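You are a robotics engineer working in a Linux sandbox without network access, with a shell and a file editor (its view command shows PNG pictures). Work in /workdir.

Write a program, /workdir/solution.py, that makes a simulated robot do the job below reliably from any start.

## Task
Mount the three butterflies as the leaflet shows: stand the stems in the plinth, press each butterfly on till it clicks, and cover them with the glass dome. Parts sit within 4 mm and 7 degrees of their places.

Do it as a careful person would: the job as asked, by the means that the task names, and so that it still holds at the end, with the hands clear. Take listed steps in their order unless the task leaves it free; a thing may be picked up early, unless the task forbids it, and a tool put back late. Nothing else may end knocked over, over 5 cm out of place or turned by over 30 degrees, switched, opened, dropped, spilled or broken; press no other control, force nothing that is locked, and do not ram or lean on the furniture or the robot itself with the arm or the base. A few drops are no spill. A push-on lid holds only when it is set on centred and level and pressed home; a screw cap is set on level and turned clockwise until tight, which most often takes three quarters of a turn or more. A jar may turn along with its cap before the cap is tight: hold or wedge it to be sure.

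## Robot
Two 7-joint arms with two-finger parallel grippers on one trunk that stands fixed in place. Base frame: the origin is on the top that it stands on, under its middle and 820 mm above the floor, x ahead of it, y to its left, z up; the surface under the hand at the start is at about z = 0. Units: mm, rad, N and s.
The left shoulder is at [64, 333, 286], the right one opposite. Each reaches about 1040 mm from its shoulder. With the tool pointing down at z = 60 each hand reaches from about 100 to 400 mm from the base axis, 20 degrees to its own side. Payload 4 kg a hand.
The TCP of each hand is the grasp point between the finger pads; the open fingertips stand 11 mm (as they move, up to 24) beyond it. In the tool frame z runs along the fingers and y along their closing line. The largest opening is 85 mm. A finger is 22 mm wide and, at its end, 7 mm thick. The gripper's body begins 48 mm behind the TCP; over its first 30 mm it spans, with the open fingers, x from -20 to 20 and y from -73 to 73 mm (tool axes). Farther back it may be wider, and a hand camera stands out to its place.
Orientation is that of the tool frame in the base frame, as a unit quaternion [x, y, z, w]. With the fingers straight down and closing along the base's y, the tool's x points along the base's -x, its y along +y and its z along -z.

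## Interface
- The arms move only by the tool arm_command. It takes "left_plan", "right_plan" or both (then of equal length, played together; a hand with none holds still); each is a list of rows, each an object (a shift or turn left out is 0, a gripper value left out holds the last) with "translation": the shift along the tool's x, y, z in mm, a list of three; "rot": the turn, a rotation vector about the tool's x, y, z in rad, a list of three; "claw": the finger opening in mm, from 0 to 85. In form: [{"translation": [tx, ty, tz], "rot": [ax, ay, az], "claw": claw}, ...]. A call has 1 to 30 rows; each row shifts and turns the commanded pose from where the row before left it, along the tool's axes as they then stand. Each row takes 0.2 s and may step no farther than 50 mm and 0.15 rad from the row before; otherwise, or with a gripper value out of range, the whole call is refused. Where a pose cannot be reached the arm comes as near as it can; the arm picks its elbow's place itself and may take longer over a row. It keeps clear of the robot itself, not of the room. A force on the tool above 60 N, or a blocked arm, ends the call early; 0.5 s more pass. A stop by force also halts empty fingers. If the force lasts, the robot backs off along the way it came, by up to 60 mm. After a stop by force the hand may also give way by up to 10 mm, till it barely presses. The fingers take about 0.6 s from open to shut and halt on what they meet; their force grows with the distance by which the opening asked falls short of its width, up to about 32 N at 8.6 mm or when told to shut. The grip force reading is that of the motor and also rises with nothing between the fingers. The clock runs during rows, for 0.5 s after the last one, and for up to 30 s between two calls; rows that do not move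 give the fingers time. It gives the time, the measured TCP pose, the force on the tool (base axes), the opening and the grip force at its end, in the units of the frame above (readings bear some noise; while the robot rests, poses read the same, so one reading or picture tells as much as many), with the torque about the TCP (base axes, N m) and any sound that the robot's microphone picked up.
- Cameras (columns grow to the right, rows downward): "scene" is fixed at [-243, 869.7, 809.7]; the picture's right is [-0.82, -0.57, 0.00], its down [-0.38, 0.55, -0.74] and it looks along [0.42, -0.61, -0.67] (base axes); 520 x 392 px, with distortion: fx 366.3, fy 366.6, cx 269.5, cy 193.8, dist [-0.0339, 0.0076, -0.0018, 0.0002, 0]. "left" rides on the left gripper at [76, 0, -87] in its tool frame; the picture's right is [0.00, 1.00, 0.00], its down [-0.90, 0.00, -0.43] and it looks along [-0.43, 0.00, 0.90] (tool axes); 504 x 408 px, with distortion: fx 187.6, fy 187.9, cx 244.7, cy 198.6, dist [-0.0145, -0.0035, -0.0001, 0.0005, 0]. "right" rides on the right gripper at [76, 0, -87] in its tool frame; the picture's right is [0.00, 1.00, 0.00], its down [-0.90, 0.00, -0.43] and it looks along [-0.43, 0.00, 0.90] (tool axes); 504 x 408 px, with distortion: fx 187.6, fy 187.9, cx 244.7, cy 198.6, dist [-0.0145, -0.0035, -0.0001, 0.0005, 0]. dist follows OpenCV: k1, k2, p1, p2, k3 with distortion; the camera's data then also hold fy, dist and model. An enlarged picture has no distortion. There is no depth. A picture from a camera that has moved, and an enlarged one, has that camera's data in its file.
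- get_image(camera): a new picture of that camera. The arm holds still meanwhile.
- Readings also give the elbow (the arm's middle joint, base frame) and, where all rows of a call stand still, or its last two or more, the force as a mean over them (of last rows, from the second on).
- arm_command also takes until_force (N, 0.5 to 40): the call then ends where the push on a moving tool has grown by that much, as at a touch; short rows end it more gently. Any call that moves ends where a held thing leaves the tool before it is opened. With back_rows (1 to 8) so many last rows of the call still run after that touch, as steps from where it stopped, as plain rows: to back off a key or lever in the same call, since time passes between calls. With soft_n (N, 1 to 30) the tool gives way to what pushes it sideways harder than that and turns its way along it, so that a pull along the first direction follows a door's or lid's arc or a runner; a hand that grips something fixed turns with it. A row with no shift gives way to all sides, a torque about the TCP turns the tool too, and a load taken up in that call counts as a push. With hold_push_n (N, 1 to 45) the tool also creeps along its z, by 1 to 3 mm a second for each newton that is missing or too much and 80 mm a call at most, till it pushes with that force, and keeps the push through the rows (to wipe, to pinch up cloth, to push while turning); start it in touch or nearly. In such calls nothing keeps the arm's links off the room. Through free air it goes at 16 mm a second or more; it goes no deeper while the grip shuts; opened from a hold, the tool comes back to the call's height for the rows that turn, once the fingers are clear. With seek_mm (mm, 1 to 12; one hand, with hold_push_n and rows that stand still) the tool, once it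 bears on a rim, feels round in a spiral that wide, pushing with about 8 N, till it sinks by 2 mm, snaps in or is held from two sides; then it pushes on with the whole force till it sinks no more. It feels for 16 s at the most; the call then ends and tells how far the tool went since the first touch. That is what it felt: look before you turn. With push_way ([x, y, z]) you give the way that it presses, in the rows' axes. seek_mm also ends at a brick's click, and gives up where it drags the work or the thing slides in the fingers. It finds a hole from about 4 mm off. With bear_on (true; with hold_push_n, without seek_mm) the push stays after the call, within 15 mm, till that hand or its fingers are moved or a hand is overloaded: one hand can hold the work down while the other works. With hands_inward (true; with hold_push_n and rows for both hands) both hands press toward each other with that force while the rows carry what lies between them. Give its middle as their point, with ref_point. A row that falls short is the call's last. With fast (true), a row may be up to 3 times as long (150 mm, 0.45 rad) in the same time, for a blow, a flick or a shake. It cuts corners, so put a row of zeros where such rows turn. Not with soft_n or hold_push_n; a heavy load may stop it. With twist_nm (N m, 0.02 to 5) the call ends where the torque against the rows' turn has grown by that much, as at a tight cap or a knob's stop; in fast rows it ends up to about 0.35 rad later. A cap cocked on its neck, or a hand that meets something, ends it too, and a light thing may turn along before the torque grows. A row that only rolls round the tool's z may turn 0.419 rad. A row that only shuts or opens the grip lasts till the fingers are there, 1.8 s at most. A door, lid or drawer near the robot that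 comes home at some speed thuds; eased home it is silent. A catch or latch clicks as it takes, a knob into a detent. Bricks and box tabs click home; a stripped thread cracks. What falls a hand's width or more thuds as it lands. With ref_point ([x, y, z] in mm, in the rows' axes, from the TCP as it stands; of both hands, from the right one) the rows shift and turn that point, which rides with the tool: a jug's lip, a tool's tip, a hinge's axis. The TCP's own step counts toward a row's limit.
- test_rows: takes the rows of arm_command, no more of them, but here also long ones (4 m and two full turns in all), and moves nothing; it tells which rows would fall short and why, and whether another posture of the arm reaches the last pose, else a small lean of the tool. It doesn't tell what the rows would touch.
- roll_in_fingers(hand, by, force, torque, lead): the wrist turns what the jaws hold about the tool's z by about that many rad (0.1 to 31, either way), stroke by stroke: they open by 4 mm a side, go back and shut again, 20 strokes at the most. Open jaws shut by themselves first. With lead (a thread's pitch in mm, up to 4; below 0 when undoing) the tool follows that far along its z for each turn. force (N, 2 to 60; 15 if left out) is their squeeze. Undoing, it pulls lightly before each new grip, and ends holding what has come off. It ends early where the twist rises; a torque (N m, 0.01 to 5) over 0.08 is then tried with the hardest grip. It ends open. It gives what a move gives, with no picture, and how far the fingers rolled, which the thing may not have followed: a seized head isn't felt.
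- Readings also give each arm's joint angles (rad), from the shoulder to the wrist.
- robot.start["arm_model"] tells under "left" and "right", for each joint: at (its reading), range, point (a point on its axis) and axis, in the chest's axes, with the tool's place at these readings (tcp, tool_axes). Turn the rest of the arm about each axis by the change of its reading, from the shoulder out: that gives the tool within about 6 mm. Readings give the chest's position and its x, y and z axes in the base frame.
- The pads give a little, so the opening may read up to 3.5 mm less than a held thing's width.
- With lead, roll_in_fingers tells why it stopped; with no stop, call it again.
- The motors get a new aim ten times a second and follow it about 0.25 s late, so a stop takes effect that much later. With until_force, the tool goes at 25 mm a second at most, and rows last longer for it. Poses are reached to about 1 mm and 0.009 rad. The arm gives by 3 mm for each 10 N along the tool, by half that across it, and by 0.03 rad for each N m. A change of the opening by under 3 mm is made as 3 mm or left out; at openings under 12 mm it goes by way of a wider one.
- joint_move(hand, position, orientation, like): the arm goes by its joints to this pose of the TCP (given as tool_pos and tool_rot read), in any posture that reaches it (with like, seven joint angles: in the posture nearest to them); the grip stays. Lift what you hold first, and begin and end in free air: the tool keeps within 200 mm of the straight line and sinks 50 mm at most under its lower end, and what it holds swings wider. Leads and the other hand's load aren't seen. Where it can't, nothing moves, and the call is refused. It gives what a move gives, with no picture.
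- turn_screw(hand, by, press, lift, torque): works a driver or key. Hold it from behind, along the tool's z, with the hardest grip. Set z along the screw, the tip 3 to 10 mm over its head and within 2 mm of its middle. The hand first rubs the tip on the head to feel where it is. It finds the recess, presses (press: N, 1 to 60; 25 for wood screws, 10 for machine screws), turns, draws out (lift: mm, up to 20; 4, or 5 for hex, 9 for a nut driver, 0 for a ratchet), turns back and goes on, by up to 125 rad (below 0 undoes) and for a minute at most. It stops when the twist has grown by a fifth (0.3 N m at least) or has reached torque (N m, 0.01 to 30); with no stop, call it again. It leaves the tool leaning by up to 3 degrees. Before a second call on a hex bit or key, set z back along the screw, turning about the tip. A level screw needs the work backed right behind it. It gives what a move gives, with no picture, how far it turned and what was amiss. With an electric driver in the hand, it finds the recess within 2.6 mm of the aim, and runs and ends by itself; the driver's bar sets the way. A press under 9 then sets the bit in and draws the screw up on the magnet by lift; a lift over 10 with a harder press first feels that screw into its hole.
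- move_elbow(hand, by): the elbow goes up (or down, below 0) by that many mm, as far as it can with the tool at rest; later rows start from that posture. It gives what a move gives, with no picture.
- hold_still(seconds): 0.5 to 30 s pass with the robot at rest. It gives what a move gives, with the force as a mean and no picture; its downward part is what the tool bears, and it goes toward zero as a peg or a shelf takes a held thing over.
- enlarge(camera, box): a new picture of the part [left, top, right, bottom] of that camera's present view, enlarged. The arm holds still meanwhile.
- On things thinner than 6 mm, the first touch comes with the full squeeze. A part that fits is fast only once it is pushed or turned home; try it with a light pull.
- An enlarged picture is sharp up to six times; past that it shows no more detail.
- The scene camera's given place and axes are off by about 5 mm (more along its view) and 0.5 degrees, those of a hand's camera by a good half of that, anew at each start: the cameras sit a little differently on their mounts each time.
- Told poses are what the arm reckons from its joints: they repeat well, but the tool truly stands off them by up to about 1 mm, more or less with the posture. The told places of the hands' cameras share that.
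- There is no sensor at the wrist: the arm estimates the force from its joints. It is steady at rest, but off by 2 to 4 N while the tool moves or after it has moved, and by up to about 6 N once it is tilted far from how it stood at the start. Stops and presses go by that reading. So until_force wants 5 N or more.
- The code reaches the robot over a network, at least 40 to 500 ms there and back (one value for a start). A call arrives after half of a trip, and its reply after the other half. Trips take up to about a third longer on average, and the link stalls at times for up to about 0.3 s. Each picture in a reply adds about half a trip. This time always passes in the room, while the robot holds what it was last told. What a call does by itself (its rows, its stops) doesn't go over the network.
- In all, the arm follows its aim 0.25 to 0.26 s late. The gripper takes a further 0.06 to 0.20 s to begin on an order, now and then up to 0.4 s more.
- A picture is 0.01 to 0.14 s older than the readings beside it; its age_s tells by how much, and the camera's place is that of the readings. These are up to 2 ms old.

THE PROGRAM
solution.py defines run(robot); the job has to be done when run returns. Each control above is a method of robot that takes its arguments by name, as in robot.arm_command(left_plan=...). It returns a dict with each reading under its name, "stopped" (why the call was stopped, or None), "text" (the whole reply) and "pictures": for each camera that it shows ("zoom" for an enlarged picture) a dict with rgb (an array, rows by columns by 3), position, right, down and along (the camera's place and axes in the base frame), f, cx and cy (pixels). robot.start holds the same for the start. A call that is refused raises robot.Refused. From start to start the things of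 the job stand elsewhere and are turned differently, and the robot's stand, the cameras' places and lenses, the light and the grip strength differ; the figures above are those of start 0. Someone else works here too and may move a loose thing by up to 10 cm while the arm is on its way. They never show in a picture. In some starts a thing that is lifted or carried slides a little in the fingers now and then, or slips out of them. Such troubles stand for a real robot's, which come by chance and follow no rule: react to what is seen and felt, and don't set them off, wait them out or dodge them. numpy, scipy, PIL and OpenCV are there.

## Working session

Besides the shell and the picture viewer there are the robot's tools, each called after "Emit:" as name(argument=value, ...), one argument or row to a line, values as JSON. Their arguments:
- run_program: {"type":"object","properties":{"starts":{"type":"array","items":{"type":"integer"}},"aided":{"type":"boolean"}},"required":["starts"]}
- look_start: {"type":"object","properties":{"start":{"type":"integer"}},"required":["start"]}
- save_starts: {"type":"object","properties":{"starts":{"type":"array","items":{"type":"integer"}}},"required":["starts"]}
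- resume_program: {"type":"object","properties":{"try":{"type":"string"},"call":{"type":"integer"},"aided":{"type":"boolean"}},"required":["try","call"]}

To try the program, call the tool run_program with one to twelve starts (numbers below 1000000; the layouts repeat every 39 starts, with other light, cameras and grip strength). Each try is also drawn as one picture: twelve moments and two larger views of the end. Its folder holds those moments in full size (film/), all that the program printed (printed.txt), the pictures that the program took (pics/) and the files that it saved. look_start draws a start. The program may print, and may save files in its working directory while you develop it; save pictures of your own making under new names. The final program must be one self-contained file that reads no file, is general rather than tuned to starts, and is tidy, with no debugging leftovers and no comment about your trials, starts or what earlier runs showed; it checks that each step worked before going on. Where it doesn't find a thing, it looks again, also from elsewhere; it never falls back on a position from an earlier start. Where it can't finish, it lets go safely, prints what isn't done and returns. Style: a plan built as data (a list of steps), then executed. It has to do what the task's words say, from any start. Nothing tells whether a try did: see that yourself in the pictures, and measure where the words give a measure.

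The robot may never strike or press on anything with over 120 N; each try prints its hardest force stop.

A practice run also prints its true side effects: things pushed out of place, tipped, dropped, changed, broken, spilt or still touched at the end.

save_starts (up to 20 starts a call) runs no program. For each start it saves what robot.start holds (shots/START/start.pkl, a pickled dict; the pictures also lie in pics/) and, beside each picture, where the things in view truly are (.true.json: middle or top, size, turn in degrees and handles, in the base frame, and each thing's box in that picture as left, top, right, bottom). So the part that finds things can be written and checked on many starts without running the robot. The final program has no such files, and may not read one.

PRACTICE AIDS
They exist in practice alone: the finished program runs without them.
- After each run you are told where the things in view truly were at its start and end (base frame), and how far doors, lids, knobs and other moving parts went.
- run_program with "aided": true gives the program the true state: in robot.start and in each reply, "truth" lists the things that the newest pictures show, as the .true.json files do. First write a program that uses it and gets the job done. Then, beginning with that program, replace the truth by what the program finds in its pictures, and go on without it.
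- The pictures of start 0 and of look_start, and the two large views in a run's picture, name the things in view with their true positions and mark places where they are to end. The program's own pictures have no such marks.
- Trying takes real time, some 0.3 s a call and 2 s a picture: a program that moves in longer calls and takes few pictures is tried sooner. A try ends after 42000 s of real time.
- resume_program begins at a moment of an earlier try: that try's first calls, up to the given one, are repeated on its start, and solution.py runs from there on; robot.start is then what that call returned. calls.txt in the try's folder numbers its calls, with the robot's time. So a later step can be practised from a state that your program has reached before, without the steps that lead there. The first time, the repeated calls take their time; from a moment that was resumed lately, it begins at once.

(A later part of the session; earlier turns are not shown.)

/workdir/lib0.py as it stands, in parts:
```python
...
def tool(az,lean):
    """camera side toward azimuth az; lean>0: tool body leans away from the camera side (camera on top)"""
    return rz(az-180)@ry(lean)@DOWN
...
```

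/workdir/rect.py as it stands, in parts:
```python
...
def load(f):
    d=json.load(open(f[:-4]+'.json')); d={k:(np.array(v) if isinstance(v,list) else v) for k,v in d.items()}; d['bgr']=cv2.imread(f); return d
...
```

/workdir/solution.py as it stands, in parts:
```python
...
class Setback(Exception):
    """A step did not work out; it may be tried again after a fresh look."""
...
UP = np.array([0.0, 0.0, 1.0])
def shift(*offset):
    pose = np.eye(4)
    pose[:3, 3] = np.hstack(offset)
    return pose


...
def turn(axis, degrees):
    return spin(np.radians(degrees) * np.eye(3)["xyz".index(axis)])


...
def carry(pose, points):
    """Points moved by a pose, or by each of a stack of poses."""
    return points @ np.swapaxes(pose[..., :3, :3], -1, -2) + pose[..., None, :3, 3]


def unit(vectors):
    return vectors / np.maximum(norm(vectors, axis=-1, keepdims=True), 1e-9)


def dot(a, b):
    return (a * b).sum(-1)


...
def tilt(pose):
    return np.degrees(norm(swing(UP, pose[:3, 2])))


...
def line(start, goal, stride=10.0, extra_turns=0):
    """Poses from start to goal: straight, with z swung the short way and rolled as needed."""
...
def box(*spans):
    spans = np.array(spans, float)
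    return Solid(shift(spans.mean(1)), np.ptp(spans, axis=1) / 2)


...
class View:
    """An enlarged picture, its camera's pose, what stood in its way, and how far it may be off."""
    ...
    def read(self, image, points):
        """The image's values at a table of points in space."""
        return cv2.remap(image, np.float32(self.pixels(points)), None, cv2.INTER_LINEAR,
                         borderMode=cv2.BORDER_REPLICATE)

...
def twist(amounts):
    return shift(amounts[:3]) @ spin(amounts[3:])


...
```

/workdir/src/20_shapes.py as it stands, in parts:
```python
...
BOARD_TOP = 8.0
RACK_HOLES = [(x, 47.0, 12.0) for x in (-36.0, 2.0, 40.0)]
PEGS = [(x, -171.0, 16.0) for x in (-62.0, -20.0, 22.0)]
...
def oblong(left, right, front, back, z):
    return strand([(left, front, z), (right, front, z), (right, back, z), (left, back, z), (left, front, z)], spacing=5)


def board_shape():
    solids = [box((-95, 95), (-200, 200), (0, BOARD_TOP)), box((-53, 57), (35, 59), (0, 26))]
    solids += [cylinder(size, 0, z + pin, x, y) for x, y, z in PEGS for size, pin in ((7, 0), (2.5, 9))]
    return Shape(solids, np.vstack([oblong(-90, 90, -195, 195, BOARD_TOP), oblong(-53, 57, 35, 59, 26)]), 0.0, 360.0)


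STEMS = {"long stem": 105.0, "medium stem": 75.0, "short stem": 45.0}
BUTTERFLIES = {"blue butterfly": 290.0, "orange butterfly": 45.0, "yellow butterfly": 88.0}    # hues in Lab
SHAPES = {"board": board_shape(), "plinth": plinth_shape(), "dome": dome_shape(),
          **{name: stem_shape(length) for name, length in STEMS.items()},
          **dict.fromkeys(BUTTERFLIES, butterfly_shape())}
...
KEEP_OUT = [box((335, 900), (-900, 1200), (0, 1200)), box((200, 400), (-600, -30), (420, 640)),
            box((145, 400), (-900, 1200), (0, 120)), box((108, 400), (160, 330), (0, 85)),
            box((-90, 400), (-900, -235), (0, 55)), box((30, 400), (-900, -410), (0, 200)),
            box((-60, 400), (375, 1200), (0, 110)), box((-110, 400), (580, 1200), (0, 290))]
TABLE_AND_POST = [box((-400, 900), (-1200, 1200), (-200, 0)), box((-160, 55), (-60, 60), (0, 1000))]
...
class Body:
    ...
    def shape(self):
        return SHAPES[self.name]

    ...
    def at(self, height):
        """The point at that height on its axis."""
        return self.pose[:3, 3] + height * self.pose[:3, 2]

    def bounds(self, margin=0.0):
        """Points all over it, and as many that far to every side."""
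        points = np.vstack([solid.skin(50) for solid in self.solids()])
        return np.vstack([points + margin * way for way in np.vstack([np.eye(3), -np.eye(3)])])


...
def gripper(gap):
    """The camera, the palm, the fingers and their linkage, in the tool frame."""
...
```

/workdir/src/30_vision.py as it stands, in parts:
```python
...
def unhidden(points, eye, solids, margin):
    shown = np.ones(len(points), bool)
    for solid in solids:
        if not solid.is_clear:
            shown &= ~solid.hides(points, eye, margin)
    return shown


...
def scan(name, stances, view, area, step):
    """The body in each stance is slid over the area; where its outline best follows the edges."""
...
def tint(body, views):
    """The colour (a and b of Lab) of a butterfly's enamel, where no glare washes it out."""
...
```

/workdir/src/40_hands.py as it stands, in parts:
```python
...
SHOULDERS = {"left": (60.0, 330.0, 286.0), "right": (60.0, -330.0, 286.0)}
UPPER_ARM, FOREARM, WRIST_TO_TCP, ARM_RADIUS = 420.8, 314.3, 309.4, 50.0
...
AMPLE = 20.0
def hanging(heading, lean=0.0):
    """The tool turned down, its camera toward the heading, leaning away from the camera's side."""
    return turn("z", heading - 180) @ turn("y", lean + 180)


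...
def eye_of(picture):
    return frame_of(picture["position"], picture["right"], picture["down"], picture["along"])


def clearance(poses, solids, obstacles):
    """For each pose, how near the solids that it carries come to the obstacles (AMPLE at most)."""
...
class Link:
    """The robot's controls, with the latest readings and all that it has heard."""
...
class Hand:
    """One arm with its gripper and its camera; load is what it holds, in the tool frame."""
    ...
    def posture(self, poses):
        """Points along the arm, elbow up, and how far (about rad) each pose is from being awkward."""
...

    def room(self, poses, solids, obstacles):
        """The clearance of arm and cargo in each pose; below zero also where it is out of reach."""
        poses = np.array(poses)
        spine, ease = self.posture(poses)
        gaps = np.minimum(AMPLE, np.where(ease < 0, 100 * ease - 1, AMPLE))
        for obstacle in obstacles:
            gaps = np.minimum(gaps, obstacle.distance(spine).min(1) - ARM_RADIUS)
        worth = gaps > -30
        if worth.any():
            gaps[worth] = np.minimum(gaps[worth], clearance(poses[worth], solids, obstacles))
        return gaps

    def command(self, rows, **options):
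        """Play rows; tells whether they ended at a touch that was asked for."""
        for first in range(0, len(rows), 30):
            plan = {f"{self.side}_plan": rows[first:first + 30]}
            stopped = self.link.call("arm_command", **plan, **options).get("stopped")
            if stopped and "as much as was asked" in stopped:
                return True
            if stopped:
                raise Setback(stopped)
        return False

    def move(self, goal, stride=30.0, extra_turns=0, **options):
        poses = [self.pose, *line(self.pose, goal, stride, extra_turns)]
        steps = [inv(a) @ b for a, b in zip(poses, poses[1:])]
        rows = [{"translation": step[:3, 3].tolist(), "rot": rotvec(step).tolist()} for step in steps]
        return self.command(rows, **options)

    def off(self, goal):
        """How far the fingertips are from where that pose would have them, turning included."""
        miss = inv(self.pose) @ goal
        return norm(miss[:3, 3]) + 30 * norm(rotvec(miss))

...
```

View /workdir/m.png

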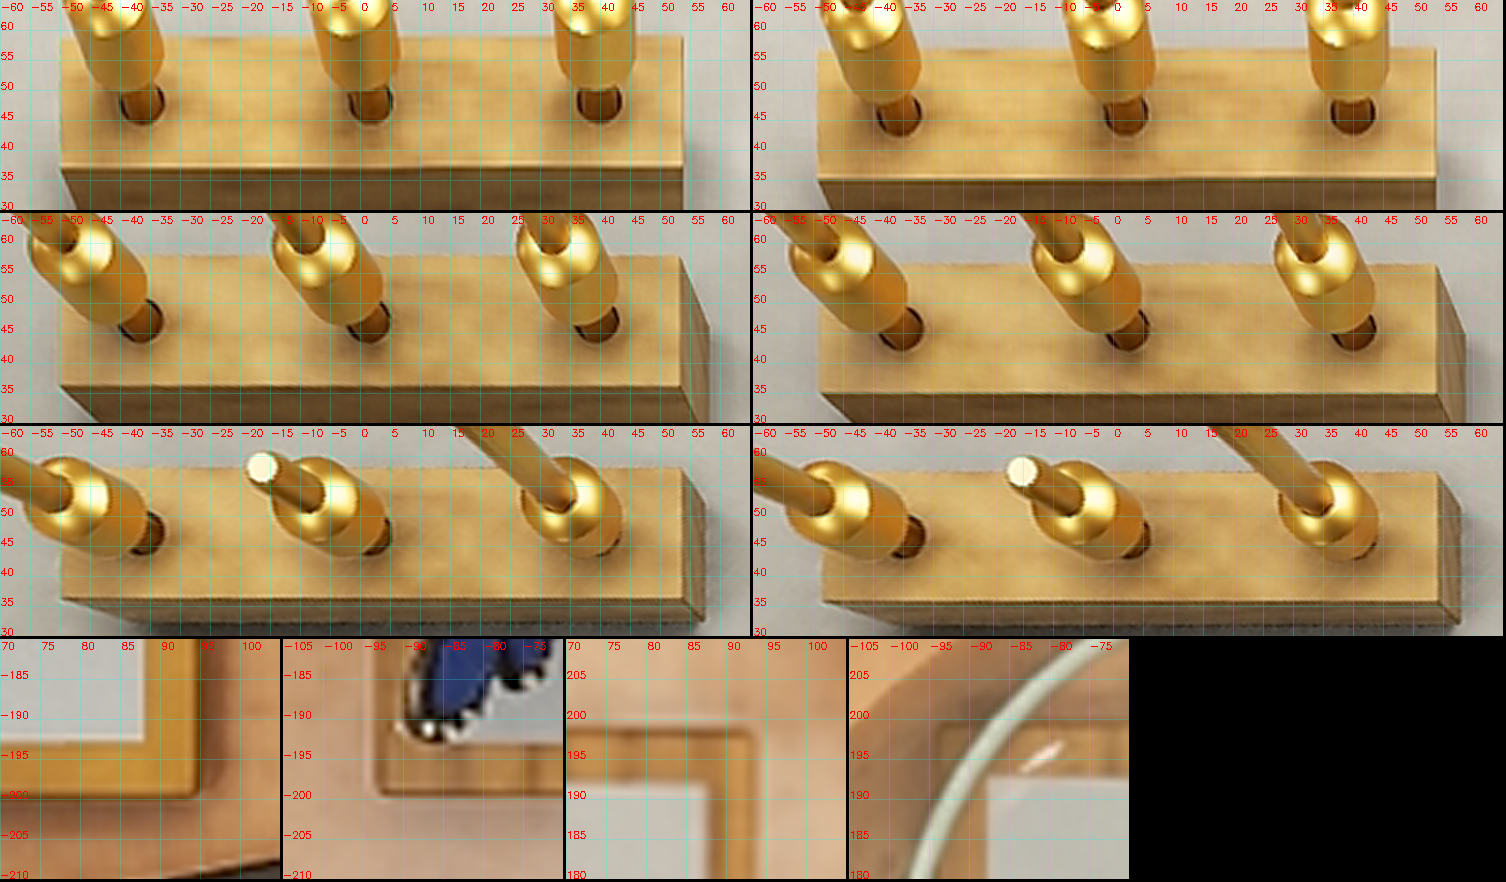

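```bash
cd /workdir; python - <<'EOF'
s=open('src/20_shapes.py').read()
s=s.replace("box((-53, 57), (35, 59), (0, 26))","box((-50, 54), (36, 58), (0, 25))").replace("oblong(-90, 90, -195, 195, BOARD_TOP), oblong(-53, 57, 35, 59, 26)","oblong(-88, 88, -193, 193, BOARD_TOP), oblong(-50, 54, 36, 58, 24.5)")
open('src/20_shapes.py','w').write(s)
s=open('src/40_hands.py').read()
a=s.index('    def room(self'); b=s.index('    def command(self')
s=s[:a]+'''    def ease(self, poses):
        return self.posture(poses)[1]

    def room(self, poses, solids, obstacles):
        """In each pose, the clearance of the arm and of the solids that move with the tool."""
        spine = self.posture(poses)[0]
        arm = [obstacle.distance(spine).min(1) - ARM_RADIUS for obstacle in obstacles]
        return np.min([clearance(poses, solids, obstacles), *arm], axis=0)

    def scope(self, poses, solids, obstacles, offsets=(np.eye(4),)):
        """The least room of each pose over some offsets from it; -inf where the arm is not at ease."""
        poses = np.array(poses)
        least = np.full(len(poses), AMPLE)
        for offset in offsets:
            moved = offset(poses) if callable(offset) else offset @ poses
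            least[self.ease(moved) < 0] = -np.inf
            if (least > 0).any():
                least[least > 0] = np.minimum(least[least > 0], self.room(moved[least > 0], solids, obstacles))
        return least

'''+s[b:]
s=s.replace('''    def scope(self, poses, solids, obstacles, offsets=(np.eye(4),)):
        """The least room of each pose over some offsets from it; -inf where the arm is not at ease."""
        poses = np.array(poses)
        least = np.full(len(poses), AMPLE)
        for offset in offsets:
            moved = offset(poses) if callable(offset) else offset @ poses
            least[self.ease(moved) < 0] = -np.inf
            if (least > 0).any():
                least[least > 0] = np.minimum(least[least > 0], self.room(moved[least > 0], solids, obstacles))
        return least
''','''    def scope(self, poses, solids, obstacles, lifts=(), backs=()):
        """The least room in each pose, lifted and backed off too; -inf where the arm is not at ease."""
        poses = np.array(poses)
        least = np.full(len(poses), AMPLE)
        tests = [poses] + [shift(lift * UP) @ poses for lift in lifts] + [poses @ shift(-back * UP) for back in backs]
        for test in tests:
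            least[self.ease(test) < 0] = -np.inf
        for test in tests:
            free = least > 0
            if free.any():
                least[free] = np.minimum(least[free], self.room(test[free], solids, obstacles))
        return least
''')
open('src/40_hands.py','w').write(s)
EOF
cat > src/50_bench.py <<'EOF'


# --------------------------------------------------------------------------------------- bench

IN_FRONT = shift(290, -250, 0)    # where the hands look first, before the board has been seen
RESTS = {"left": shift(20, 430, 320) @ hanging(0), "right": shift(0, -360, 330) @ hanging(0)}


def raised(pose, height):
    return shift(0, 0, max(0.0, height - pose[2, 3])) @ pose


def column(base, bottom, top, radius):
    """Points round a stretch of a pose's z axis."""
    angles, heights = np.arange(8) * np.pi / 4, np.linspace(bottom, top, 4)
    return carry(base, np.array([(radius * np.cos(a), radius * np.sin(a), z) for a in angles for z in heights]))


class Bench:
    """The two hands and the things that are known to stand or lie before them."""

    def __init__(self, robot):
        self.link = Link(robot)
        self.hands = [Hand(self.link, side) for side in SHOULDERS]
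        self.things, self.clicked, self.is_calibrated = {}, set(), False

    @property
    def board(self):
        return self.things["board"].pose if "board" in self.things else IN_FRONT

    def other(self, hand):
        return self.hands[1 - self.hands.index(hand)]

    def holder(self, name):
        return next((hand for hand in self.hands if hand.load and hand.load.name == name), None)

    def scenery(self, *without):
        """The solids of the things that are in no hand."""
        return [solid for name, body in self.things.items() if name not in without and not self.holder(name)
                for solid in body.solids()]

    def fixtures(self):
        return TABLE_AND_POST + [solid.moved(self.board) for solid in KEEP_OUT]

    def obstacles(self, hand, *without):
        """All that the hand has to keep clear of; tall things may stand anywhere till the dome is found."""
        other = self.other(hand)
        solids = self.fixtures() + self.scenery(*without) + other.arm()
        solids += [solid.moved(other.pose) for solid in other.cargo()]
        if "dome" not in self.things:
            solids.append(box((-400, 400), (-400, 500), (0, 195)).moved(self.board))
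        return solids

    def view(self, hand, points=None):
        picture, other = hand.picture(points), self.other(hand)
        blockers = [solid.moved(hand.pose) for solid in gripper(hand.gap)[1:]]
        blockers += [solid.moved(other.pose) for solid in gripper(other.gap)] + other.arm()[2:]
        return View(picture, eye_of(picture) @ hand.mount_error, blockers, hand.doubt)

    def route(self, hand, goal):
        """The shortest free way to the goal, as legs of (pose, extra turns of the wrist); or None."""
        start, cargo, obstacles = hand.pose, hand.cargo(), self.obstacles(hand)
        ends = np.array([start, goal])
        least_room = min(14, *hand.room(ends, cargo, obstacles)) - 2
        least_ease = min(0, *hand.ease(ends)) - 0.1
        heights = (0, *(ends[:, 2, 3].max() + [0.1, 30]), 150, 200, 250, 300, 350, 400)
        routes = [[raised(start, height), raised(goal, height), goal] for height in sorted(heights)]
        for height, heading in product((330, 400), (0, 270, 90)):
            midway = shift(self.board[0, 3] + 50, ends[:, 1, 3].mean(), height) @ hanging(heading)
            routes.append([raised(start, height - 60), midway, raised(goal, height - 60), goal])
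        for stops in routes:
            legs, poses = [], [ends]
            for a, b in zip([start, *stops], stops):
                if not np.allclose(a, b, atol=0.2):
                    turns = next((k for k in (0, 1, -1) if hand.ease(line(a, b, 10, k)).min() >= least_ease), None)
                    legs.append((b, turns))
                    poses.append(line(a, b, 10, turns or 0))
            if all(turns is not None for _, turns in legs) and hand.room(
                    np.vstack(poses), cargo, obstacles).min() >= least_room:
                return legs
        return None

    def travel(self, hand, goal):
        if hand.off(goal) < 3:
            return
        legs = self.route(hand, goal)
        if legs is None:
            raise Setback(f"the {hand.side} hand has no free way")
        for pose, extra_turns in legs:
            hand.move(pose, 25.0 if hand.load else 35.0, extra_turns)

    def rest(self, hand):
        self.travel(hand, self.board @ RESTS[hand.side])

    def watch(self, hand, points, subjects, earlier=()):
        """Bring the hand's camera to where it sees the points well, from another side than the earlier eyes."""
        centre, other = points.mean(0), self.other(hand)
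        screens = [replace(solid, is_clear=False) for solid in self.scenery(*subjects)]
        screens += [solid.moved(other.pose) for solid in gripper(other.gap)] + other.arm()[2:]
        poses, merits = [], []
        for bearing, slope, distance in product(range(0, 360, 20), (22, 38), (180, 250, 330)):
            eye = (shift(centre) @ turn("z", bearing) @ turn("y", -slope))[:3] @ (distance, 0, 0, 1)
            spread = min([norm(np.cross(unit(np.cross(UP, eye - centre)), unit(np.cross(UP, was - centre))))
                          for was in earlier], default=1.0)
            merit = 4 * unhidden(points, eye, screens, 2.0).mean() + 2 * min(spread, 0.9) - distance / 300
            for lean, heading in product((0, 20, 40), range(0, 360, 45)):
                attitude = turn("z", bearing) @ turn("y", lean) @ hanging(heading)
                poses.append(shift(eye - (attitude @ hand.mount)[:3, 3]) @ attitude)
                merits.append(merit - lean / 200)
        poses = np.array(poses)
        local = carry(inv(poses), points)
        rays = unit(carry(inv(hand.mount), local))
        in_sight = unhidden(local.reshape(-1, 3), hand.mount[:3, 3], hand.cargo()[1:], 3.0).reshape(len(poses), -1)
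        in_sight &= (np.abs(rays[..., :2]) < rays[..., 2:] * (1.1, 0.9)).all(2)
        merits += 4 * in_sight.mean(1) + 0.5 * rays[..., 2].mean(1) - np.array([hand.off(p) for p in poses]) / 900
        merits[hand.ease(poses) < 0.1] = -np.inf
        for batch in np.split(np.argsort(-merits)[:600], 20):
            for pose in poses[batch][hand.scope(poses[batch], hand.cargo(), self.obstacles(hand)) >= AMPLE]:
                if self.route(hand, pose) is not None:
                    return self.travel(hand, pose)
        raise Setback(f"the {hand.side} hand finds no place to watch from")
EOF
cat > src/60_survey.py <<'EOF'


# -------------------------------------------------------------------------------------- survey

# Places to look from, in the board's frame; each further survey uses the next pair.
LOOKOUTS = [{"left": shift(35, 210, 313) @ hanging(180), "right": shift(49, -200, 313) @ hanging(0)},
            {"left": shift(-30, 170, 290) @ hanging(0), "right": shift(20, -130, 290) @ hanging(270)},
            {"left": shift(40, 300, 280) @ hanging(270), "right": shift(0, -40, 300) @ hanging(0)}]
ROUGH, SURE = 0.4, 0.52    # qualities of a fit: worth a closer look, and to be trusted


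def looseness(body, scale=1.0):
    """How far the thing may be off (the spread for a fit), and the pivot for that."""
    if body.name in ("board", "plinth"):
        return np.r_[2 * scale, 2 * scale, 0.3, 0.1, 0.1, 1.5 * scale], body.pose
    if tilt(body.pose) > 30:
        return scale * np.array([2, 2, 2, 6, 6, 6]), body.pose @ shift(0, 0, 22)
    lean = 1.5 if body.name == "dome" else 2.0
    return scale * np.array([1.5, 1.5, 1.2, lean, lean, 5 * (body.name in BUTTERFLIES)]), body.pose


def refit(bench, body, views, scale=1.0, without=()):
    spread, pivot = looseness(body, scale)
    return fit(body, spread, views, bench.scenery(body.name, *without), pivot)


def close_ups(bench, body):
    return [bench.view(hand, body.bounds(8)) for hand in bench.hands]


def stances(name, is_lying):
    """The ways the thing may stand or lie, on the origin."""
    if not is_lying:
        height = {"board": 0, "plinth": BOARD_TOP, "dome": 5}.get(name, 10)
        yaws = {"board": (0, -3, 3), "plinth": (0, -30, 30)}.get(name, range(0, 180, 30) if name in BUTTERFLIES else [0])
        return [shift(0, 0, height) @ turn("z", yaw) for yaw in yaws]
    headings = np.linspace(0, 360, int(SHAPES[name].length * 0.6), endpoint=False)
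    return [shift(0, 0, 12) @ turn("z", heading) @ turn("y", 90) @ shift(0, 0, -22) for heading in headings]


def guesses(bench, missing, tiles):
    """Batches of poses to try: first the rack and the pegs, then what scans of the pictures find."""
    if missing[0] in STEMS or missing[0] in BUTTERFLIES:
        seats = RACK_HOLES if missing[0] in STEMS else PEGS
        yield [Body(missing[-1], bench.board @ shift(seat)) for seat in seats]
        order, step = (True, False) if missing[0] in BUTTERFLIES else (False, True), 1.6
    else:
        order, step = (False,), 3.0
    for is_lying in order:
        for name in list(missing) if missing and missing[0] in STEMS else missing[:1]:
            if name in missing:
                yield [body for view, area in tiles for body in scan(name, stances(name, is_lying), view, area, step)[:5]]


def is_plausible(bench, body):
    """It rests on something low, and is not where another small part is."""
    parts = [solid for name in bench.things if name in {**STEMS, **BUTTERFLIES} and not bench.holder(name)
             for solid in bench.things[name].solids()]
    is_taken = body.name in {**STEMS, **BUTTERFLIES} and any(solid.distance(body.at(26)) < 3 for solid in parts)
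    return -7 < body.bounds()[:, 2].min() < 40 and not is_taken


def find(bench, names, tiles):
    """Find things of one kind: where they were last seen, or else anywhere in the tiles."""
    views, missing, tints = [view for view, _ in tiles], [], {}
    for name in (name for name in names if not bench.holder(name)):
        if name in bench.things:
            result = refit(bench, bench.things[name], close_ups(bench, bench.things[name]), 1.5)
            bench.things[name] = result.body
        if name not in bench.things or result.quality < SURE:
            bench.things.pop(name, None)
            bench.clicked.discard(name)
            missing.append(name)
    sought = list(missing)
    for batch in guesses(bench, missing, tiles) if missing else ():
        fits = [refit(bench, body, views, 2.0) for body in batch if is_plausible(bench, body)]
        for rough in sorted(fits, key=lambda result: -result.quality)[:6]:
            if missing and rough.quality > ROUGH and is_plausible(bench, rough.body):
                near = close_ups(bench, Body(missing[0], rough.body.pose))
                rivals = missing if names is STEMS else missing[:1]
                result = max((refit(bench, Body(name, rough.body.pose), near) for name in rivals),
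                             key=lambda result: result.evidence)
                if result.quality > SURE and is_plausible(bench, result.body):
                    bench.things[result.body.name] = result.body
                    missing.remove(result.body.name)
                    if names is BUTTERFLIES:
                        tints[result.body.name] = tint(result.body, near)
    if tints:
        name_by_colour(bench, tints, sought)
    if missing:
        raise Setback("cannot find the " + " and the ".join(name for name in sought if name not in bench.things))


def name_by_colour(bench, tints, names):
    """Share the names out among newly found butterflies so that their colours fit best."""
    def likeness(choice):
        hues = np.radians([BUTTERFLIES[name] for name in choice])
        return dot(np.c_[np.cos(hues), np.sin(hues)], np.array(list(tints.values()))).sum()

    poses = [bench.things.pop(name).pose for name in tints]
    for name, pose in zip(max(permutations(names, len(tints)), key=likeness), poses):
        bench.things[name] = Body(name, pose)


def calibrate(bench, hand):
    """Learn how the camera sits on the hand, from the plinth seen with the wrist turned both ways."""
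    plinth, views = bench.things["plinth"], []
    side = np.sign(hand.shoulder[1])
    for offset, turns in (((45, 130 * side, 290), (-80, 80)), ((45, 70 * side, 220), (80, -80))):
        spot = plinth.at(0) + offset
        outward = np.degrees(np.arctan2(*(spot - hand.shoulder)[1::-1]))
        for angle in turns:
            pose = shift(spot) @ hanging(outward + angle)
            if hand.scope([pose], hand.cargo(), bench.obstacles(hand))[0] > 10:
                bench.travel(hand, pose)
                views.append(bench.view(hand, plinth.bounds(5)))
                views[-1].doubt = 0.4
    result = fit(plinth, looseness(plinth, 1.5)[0], views, bench.scenery("plinth"), None, [2, 2, 3, 0.3, 0.3, 0.3])
    if len(views) < 2 or result.shares.min() < SURE:
        raise Setback(f"the {hand.side} camera could not be calibrated")
    bench.things["plinth"] = result.body
    hand.mount_error, hand.doubt = hand.mount_error @ twist(result.slips.mean(0)), 0.8


def survey(bench, count):
    """Look over the table with both hands; count is the number of surveys that have failed in a row."""
    def take_posts():
        for hand in bench.hands:
            bench.travel(hand, bench.board @ LOOKOUTS[count % len(LOOKOUTS)][hand.side])

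    def strip(front, back, right, left):
        return carry(bench.board, np.array(list(product((front, back), (right, left), (0, 50))), float))

    take_posts()
    whole = [(bench.view(hand), strip(-200, 160, -300, 400)) for hand in bench.hands]
    for name in ("board", "plinth", "dome"):
        find(bench, [name], whole)
    if not bench.is_calibrated:
        for hand in bench.hands:
            bench.rest(bench.other(hand))
            calibrate(bench, hand)
        bench.is_calibrated = True
        take_posts()
        for name in ("board", "dome"):
            find(bench, [name], whole)
    areas = [strip(-135, 140, y, y + 270) for y in (-235, 15)]
    if count:
        areas = [strip(-200, 150, y, y + 270) for y in (-340, -90, 160)]
    tiles = [(bench.view(hand, area), area) for hand in bench.hands for area in areas]
    for names in (BUTTERFLIES, STEMS):
        find(bench, names, tiles)
EOF
cat > dev_log.py <<'EOF'


# ---- dev logging
import pickle, time, builtins
LOG=[]; DEV={'n':0,'t0':time.process_time()}
def _sol(S): return [(s.frame,s.half,s.is_round,s.is_clear) for s in S]
def desc(b):
    return f"{b.name} {np.round(b.pose[:3,3],1)} tilt {tilt(b.pose):.1f} yaw {np.degrees(np.arctan2(-b.pose[0,1],b.pose[1,1])):.1f}"
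np.set_printoptions(precision=2,suppress=True,linewidth=200)
_call=Link.call
def call(self,control,**k):
    r=_call(self,control,**k); DEV['calls']=DEV.get('calls',0)+1; DEV['link']=self
    if control=='enlarge': r['pictures']['zoom']['id']=DEV['n']; DEV['n']+=1
    if control=='arm_command':
        h='left' if 'left_plan' in k else 'right'
        print(f"  #{DEV['calls']} {h[0]} rows {len(k[h+'_plan'])} {({a:b for a,b in k.items() if 'plan' not in a and a!='push_way'}) or ''} {r[h+'_tool_pos']} F{r[h+'_wrist_force']} gap {r[h+'_finger_gap']} q7 {r.get(h+'_joint angles',[0])[-1]}",(r.get('stopped') or '')[:160],r.get('heard') or '')
    return r
Link.call=call
_vi=View.__init__
def vi(self,picture,*a,**k): _vi(self,picture,*a,**k); self.id=picture.get('id')
View.__init__=vi
_fit=fit
def fit(body,spread,views,scenery=(),pivot=None,mount_spread=None):
    import sys
    eyes=[v.eye for v in views]
    F=_fit(body,spread,views,scenery,pivot,mount_spread)
    fr=sys._getframe(1); tags=[]
    while fr and len(tags)<3:
        if not fr.f_code.co_name.startswith('<') and fr.f_code.co_name!='refit': tags.append(fr.f_code.co_name)
        fr=fr.f_back
    tr=[t for t in DEV['link'].readings.get('truth') or [] if all(w in t['name'] for w in body.name.split()) and 'size' in t]
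    e=''
    if tr: e=f" err {np.round(F.body.at(F.body.shape.length/2)-tr[0]['centre'],1)} tilt {tr[0]['tilt']}"
    if F.quality>.3 or tags[0]!='find': print(f"F{len(LOG)} {tags[0]} {desc(F.body)} q {F.quality:.2f} sh {F.shares} seen {F.seen} pics {[v.id for v in views]} moved {norm(F.body.at(22)-body.at(22)):.1f}{e}")
    LOG.append(dict(tag=tags,name=body.name,pose0=body.pose,spread=spread,pivot=pivot,mount=mount_spread,scenery=_sol(scenery),views=[(v.id,e,v.doubt,_sol(v.blockers)) for v,e in zip(views,eyes)],pose=F.body.pose,shares=F.shares,seen=F.seen,slips=F.slips,quality=F.quality,truth=tr[0] if tr else None,call=DEV['calls']))
    return F
_run=run
def run(robot):
    try: _run(robot)
    finally:
        pickle.dump(LOG,open('log.pkl','wb'))
        print('cpu',round(time.process_time()-DEV['t0']),'pics',DEV['n'])
        print(('.'*150+'\n')*DEV.get('pad',0),end='')
EOF
cat > dev_survey.py <<'EOF'
def run(robot):
    bench=Bench(robot)
    survey(bench,0)
    for b in bench.things.values(): print(desc(b))
EOF
cat src/[1-6]*.py dev_survey.py dev_log.py > solution.py
```

```text
(no output)
```

Emit:
run_program(
  starts=[0,14],
  aided=true,
)

```text
start 0: the program ran to its end; ended at 110 s after 50 calls; force stops 0; side effects: none; picture: runs/015_start0/film.png
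truly, at the start (base frame, mm): long brass stem middle [315.0, -203.0, 65.0], turned -90.0 degrees; medium brass stem middle [239.0, -203.0, 50.0], turned -90.0 degrees; short brass stem middle [290.0, -56.0, 31.0], turned -31.0 degrees; glass dome middle [196.0, -99.0, 98.0], turned -83.0 degrees; blue enamel butterfly middle [213.0, -421.0, 38.0], turned -90.0 degrees; orange enamel butterfly middle [184.0, -198.0, 12.0], turned -92.0 degrees; yellow enamel butterfly middle [255.0, -421.0, 38.0], turned -90.0 degrees; nail lamp plug middle [618.0, -150.0, 260.0], turned -90.0 degrees; wax warmer plug middle [618.0, 50.0, 260.0], turned -90.0 degrees; curling wand plug middle [618.0, -440.0, 260.0], turned -90.0 degrees; battery charger plug middle [618.0, -505.0, 260.0], turned -90.0 degrees; curling wand cord middle [500.0, -446.0, 49.0]; toothbrush charger plug middle [618.0, -350.0, 260.0], turned -90.0 degrees; nail lamp button middle [505.0, -275.0, 109.0], slid to -0.0 (shut 0.0, open 3.0); rechargeable cell middle [341.0, -531.0, 8.0], turned -70.0 degrees; battery charger cord middle [600.0, -489.0, 86.0]
truly, at the end (base frame, mm): long brass stem middle [315.0, -203.0, 65.0], turned -90.0 degrees; medium brass stem middle [239.0, -203.0, 50.0], turned -90.0 degrees; short brass stem middle [290.0, -56.0, 31.0], turned -31.0 degrees; glass dome middle [196.0, -99.0, 98.0], turned -83.0 degrees; blue enamel butterfly middle [213.0, -421.0, 38.0], turned -90.0 degrees; orange enamel butterfly middle [184.0, -198.0, 12.0], turned -92.0 degrees; yellow enamel butterfly middle [255.0, -421.0, 38.0], turned -90.0 degrees; wax heat dial middle [387.0, -10.0, 40.0], turned to 0.0 degrees (shut 0.0, open 140.0); curling wand switch middle [235.0, -530.0,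 44.0], turned to -0.0 degrees (shut 0.0, open 50.0); curling wand plug middle [618.0, -440.0, 260.0], turned -90.0 degrees; ring box middle [550.0, -371.0, 497.0], turned -88.0 degrees; lavender oil bottle pump middle [349.0, -715.0, 157.0], slid to -0.0 (shut 0.0, open 14.0); toothbrush charger plug middle [618.0, -350.0, 260.0], turned -90.0 degrees; rechargeable cell middle [341.0, -531.0, 8.0], turned -70.0 degrees; curling wand cord middle [500.0, -446.0, 49.0]; nail lamp button middle [505.0, -275.0, 109.0], slid to -0.0 (shut 0.0, open 3.0)
truly, parts that move: nail lamp button slides from 0 (shut) to 3 (open) mm: -0 at the start, -0 to -0 on the way, -0 at the end; wax heat dial turns from 0 (shut) to 140 (open) degrees: 0 at the start, 0 to 0 on the way, 0 at the end; curling wand switch turns from 0 (shut) to 50 (open) degrees: -0 at the start, -0 to -0 on the way, -0 at the end; lavender oil bottle pump slides from 0 (shut) to 14 (open) mm: -0 at the start, -0 to -0 on the way, -0 at the end; oil diffuser lid turns from 0 (shut) to 100 (open) degrees: -0 at the start, -0 to -0 on the way, -0 at the end; hair dryer switch turns from 0 (shut) to 50 (open) degrees: -0 at the start, -0 to -0 on the way, -0 at the end; roller heater lid turns from 0 (shut) to 95 (open) degrees: -0 at the start, -0 to -0 on the way, -0 at the end; roller heater switch turns from 0 (shut) to 50 (open) degrees: -0 at the start, -0 to -0 on the way, -0 at the end
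 -146.2    1.9] tilt 0
F63 find long stem [ 313.8 -202.4   10.5] tilt 0.2 yaw 0.0 q 0.78 sh [0.76 0.8 ] seen [0.92 0.89] pics [30, 31] moved 0.4 err [-1.1  0.5 -2. ] tilt 0
F64 find medium stem [ 313.7 -202.    10.4] tilt 1.0 yaw 0.0 q 0.65 sh [0.62 0.68] seen [0.9  0.86] pics [30, 31] moved 0.4 err [75.   0.4 -2.1] tilt 0
F65 find short stem [ 313.6 -202.1   10.4] tilt 1.0 yaw 0.0 q 0.57 sh [0.55 0.58] seen [0.87 0.82] pics [30, 31] moved 0.4 err [  23.8 -146.4    1.9] tilt 0
F66 find medium stem [ 238.1 -203.    10.5] tilt 0.2 yaw 0.0 q 0.79 sh [0.77 0.82] seen [0.91 0.86] pics [32, 33] moved 1.2 err [-0.8 -0.1 -2. ] tilt 0
F67 find short stem [ 238.5 -203.5   10.9] tilt 1.0 yaw 0.0 q 0.62 sh [0.59 0.65] seen [0.89 0.81] pics [32, 33] moved 0.9 err [ -51.7 -147.1    2.4] tilt 0
F71 find short stem [ 323.8 -275.6   11.6] tilt 8.2 yaw 0.1 q 0.34 sh [0.3  0.3  0.36 0.38] seen [0.85 0.85 0.92 0.92] pics [20, 21, 22, 23] moved 2.2 err [  33.2 -222.8    2.9] tilt 0
F74 find short stem [289.  -54.7   6.3] tilt 1.5 yaw -0.0 q 0.56 sh [0.   0.46 0.   0.67] seen [0.   1.   0.   0.93] pics [20, 21, 22, 23] moved 3.8 err [-0.9  0.7 -2.2] tilt 0
F77 find short stem [ 301.3 -422.5    9.4] tilt 3.9 yaw -0.0 q 0.49 sh [0.11 0.   0.83 0.  ] seen [0.91 0.   1.   0.  ] pics [20, 21, 22, 23] moved 2.0 err [  12.8 -366.8    0.8] tilt 0
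F78 find short stem [ 221.9 -422.4    8.7] tilt 2.1 yaw -0.0 q 0.38 sh [0.31 0.   0.44 0.  ] seen [1. 0. 1. 0.] pics [20, 21, 22, 23] moved 2.8 err [ -67.8 -367.1    0.2] tilt 0
F79 find short stem [ 262.  -421.6    9.6] tilt 4.4 yaw -0.1 q 0.38 sh [0.26 0.   0.5  0.  ] seen [0.89 0.   1.   0.  ] pics [20, 21, 22, 23] moved 1.5 err [ -26.7 -366.7    1. ] tilt 0
F82 find short stem [289.3 -55.4   6.5] tilt 0.8 yaw 0.0 q 0.59 sh [0.   0.49 0.   0.69] seen [0.   1.   0.   0.93] pics [20, 21, 22, 23] moved 5.2 err [-0.7  0.3 -2. ] tilt 0
F86 find short stem [288.9 -55.2   6.1] tilt 0.5 yaw 0.0 q 0.72 sh [0.69 0.74] seen [1.   0.93] pics [34, 35] moved 0.6 err [-1.1  0.6 -2.4] tilt 0
board [ 274.  -249.5   -0.2] tilt 0.0 yaw 0.0
plinth [ 274.5 -305.9    7.9] tilt 0.3 yaw 0.1
dome [195.6 -98.7   5.2] tilt 0.4 yaw 0.0
blue butterfly [ 212.  -421.3   13.8] tilt 0.9 yaw 0.5
yellow butterfly [ 254.1 -421.5   13.7] tilt 1.3 yaw 0.5
orange butterfly [ 204.6 -198.1   15.2] tilt 104.1 yaw 178.4
long stem [ 313.8 -202.4   10.5] tilt 0.2 yaw 0.0
medium stem [ 238.1 -203.    10.5] tilt 0.2 yaw 0.0
short stem [288.9 -55.2   6.1] tilt 0.5 yaw 0.0
cpu 36 pics 36

start 14: the program crashed; ended at 115 s after 50 calls; force stops 0; side effects: none; picture: runs/015_start14/film.png
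truly, at the start (base frame, mm): long brass stem middle [315.0, -203.0, 65.0], turned -90.0 degrees; medium brass stem middle [239.0, -203.0, 50.0], turned -90.0 degrees; short brass stem middle [277.0, -203.0, 35.0], turned -90.0 degrees; glass dome middle [239.0, -108.0, 98.0], turned -58.0 degrees; blue enamel butterfly middle [197.0, -398.0, 13.0], turned 180.0 degrees; orange enamel butterfly middle [297.0, -421.0, 38.0], turned -90.0 degrees; yellow enamel butterfly middle [255.0, -421.0, 38.0], turned -90.0 degrees; wax warmer plug middle [618.0, 50.0, 260.0], turned -90.0 degrees; battery charger plug middle [618.0, -505.0, 260.0], turned -90.0 degrees; oil diffuser plug middle [618.0, -640.0, 260.0], turned -90.0 degrees; nail lamp plug middle [618.0, -150.0, 260.0], turned -90.0 degrees; curling wand plug middle [618.0, -440.0, 260.0], turned -90.0 degrees; lavender oil bottle pump middle [349.0, -715.0, 157.0], slid to -0.0 (shut 0.0, open 14.0); oil diffuser lid middle [490.0, -700.0, 108.0], turned to -0.0 degrees (shut 0.0, open 100.0); make-up lamp switch middle [618.0, -240.0, 375.0], turned to 50.0 degrees (shut 0.0, open 50.0); toothbrush charger plug middle [618.0, -350.0, 260.0], turned -90.0 degrees
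truly, at the end (base frame, mm): long brass stem middle [315.0, -203.0, 65.0], turned -90.0 degrees; medium brass stem middle [239.0, -203.0, 50.0], turned -90.0 degrees; short brass stem middle [277.0, -203.0, 35.0], turned -90.0 degrees; glass dome middle [239.0, -108.0, 98.0], turned -58.0 degrees; blue enamel butterfly middle [197.0, -398.0, 13.0], turned 180.0 degrees; orange enamel butterfly middle [297.0, -421.0, 38.0], turned -90.0 degrees; yellow enamel butterfly middle [255.0, -421.0, 38.0], turned -90.0 degrees; wax heat dial middle [387.0, -10.0, 40.0], turned to 0.0 degrees (shut 0.0, open 140.0); curling wand switch middle [235.0, -530.0, 44.0], turned to -0.0 degrees (shut 0.0, open 50.0); curling wand plug middle [618.0, -440.0, 260.0], turned -90.0 degrees; battery charger plug middle [618.0, -505.0, 260.0], turned -90.0 degrees; lavender oil bottle pump middle [349.0, -715.0, 157.0], slid to -0.0 (shut 0.0, open 14.0); toothbrush charger plug middle [618.0, -350.0, 260.0], turned -90.0 degrees; rechargeable cell middle [341.0, -531.0, 8.0], turned -70.0 degrees; curling wand cord middle [500.0, -446.0, 49.0]; nail lamp button middle [505.0, -275.0, 109.0], slid to -0.0 (shut 0.0, open 3.0)
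truly, parts that move: lavender oil bottle pump slides from 0 (shut) to 14 (open) mm: -0 at the start, -0 to -0 on the way, -0 at the end; oil diffuser lid turns from 0 (shut) to 100 (open) degrees: -0 at the start, -0 to -0 on the way, -0 at the end; make-up lamp switch turns from 0 (shut) to 50 (open) degrees: 50 at the start, 50 to 50 on the way, 50 at the end; wax heat dial turns from 0 (shut) to 140 (open) degrees: 0 at the start, 0 to 0 on the way, 0 at the end; curling wand switch turns from 0 (shut) to 50 (open) degrees: -0 at the start, -0 to -0 on the way, -0 at the end; nail lamp button slides from 0 (shut) to 3 (open) mm: -0 at the start, -0 to -0 on the way, -0 at the end; hair dryer switch turns from 0 (shut) to 50 (open) degrees: -0 at the start, -0 to -0 on the way, -0 at the end; roller heater lid turns from 0 (shut) to 95 (open) degrees: -0 at the start, -0 to -0 on the way, -0 at the end
 197.6 -420.    13.7] tilt 97.0 yaw 89.6 q 0.75 sh [0.85 0.65] seen [0.98 0.99] pics [28, 29] moved 1.1 err [-57.3  22.8 -27. ] tilt 0
F63 find short stem [ 241.9 -205.4   12.6] tilt 3.7 yaw -0.0 q 0.42 sh [0.26 0.28 0.57 0.6 ] seen [0.93 0.93 0.82 0.82] pics [20, 21, 22, 23] moved 1.9 err [-36.   -1.1   0. ] tilt 0
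F64 find short stem [ 277.3 -202.7   10.7] tilt 0.6 yaw 0.0 q 0.48 sh [0.3  0.35 0.65 0.65] seen [0.88 0.88 0.81 0.81] pics [20, 21, 22, 23] moved 1.1 err [ 0.5  0.1 -1.8] tilt 0
F65 find short stem [ 315.3 -202.9   11.4] tilt 0.4 yaw 0.0 q 0.45 sh [0.33 0.35 0.58 0.56] seen [0.87 0.87 0.83 0.83] pics [20, 21, 22, 23] moved 0.5 err [38.5  0.1 -1.1] tilt 0
F66 find long stem [ 278.1 -204.    11. ] tilt 2.6 yaw 0.0 q 0.39 sh [0.39 0.39] seen [0.94 0.89] pics [30, 31] moved 0.4 err [-37.9   1.2  -1.6] tilt 0
F67 find medium stem [ 277.8 -203.6   10.9] tilt 1.5 yaw 0.0 q 0.46 sh [0.42 0.49] seen [0.92 0.86] pics [30, 31] moved 0.3 err [38.5  0.4 -1.6] tilt 0
F68 find short stem [ 277.5 -202.6   10.7] tilt 0.5 yaw 0.0 q 0.72 sh [0.64 0.81] seen [0.89 0.81] pics [30, 31] moved 0.1 err [ 0.6  0.2 -1.8] tilt 0
F69 find long stem [ 315.6 -202.7   11. ] tilt 0.1 yaw 0.0 q 0.83 sh [0.83 0.83] seen [0.92 0.89] pics [32, 33] moved 0.5 err [ 0.6  0.3 -1.5] tilt 0
F70 find medium stem [ 315.7 -202.9   11.3] tilt 0.3 yaw 0.0 q 0.68 sh [0.67 0.7 ] seen [0.9  0.88] pics [32, 33] moved 0.2 err [76.6  0.2 -1.2] tilt 0
F71 find medium stem [ 239.9 -203.3   11.2] tilt 0.2 yaw 0.0 q 0.73 sh [0.64 0.82] seen [0.91 0.87] pics [34, 35] moved 1.9 err [ 1.  -0.4 -1.3] tilt 0
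cpu 32 pics 36
Traceback (most recent call last):
  File "solution.py", line 998, in run
    try: _run(robot)
         ~~~~^^^^^^^
  File "solution.py", line 958, in run
    survey(bench,0)
    ~~~~~~^^^^^^^^^
  File "solution.py", line 955, in survey
    find(bench, names, tiles)
    ~~~~^^^^^^^^^^^^^^^^^^^^^
  File "solution.py", line 879, in find
    for batch in guesses(bench, missing, tiles) if missing else ():
                 ^^^^^^^^^^^^^^^^^^^^^^^^^^^^^^^^^^^^^^^^^^^^^^^^^
  File "solution.py", line 850, in guesses
    order, step = (True, False) if missing[0] in BUTTERFLIES else (False, True), 1.6
                                   ~~~~~~~^^^
IndexError: list index out of range
```

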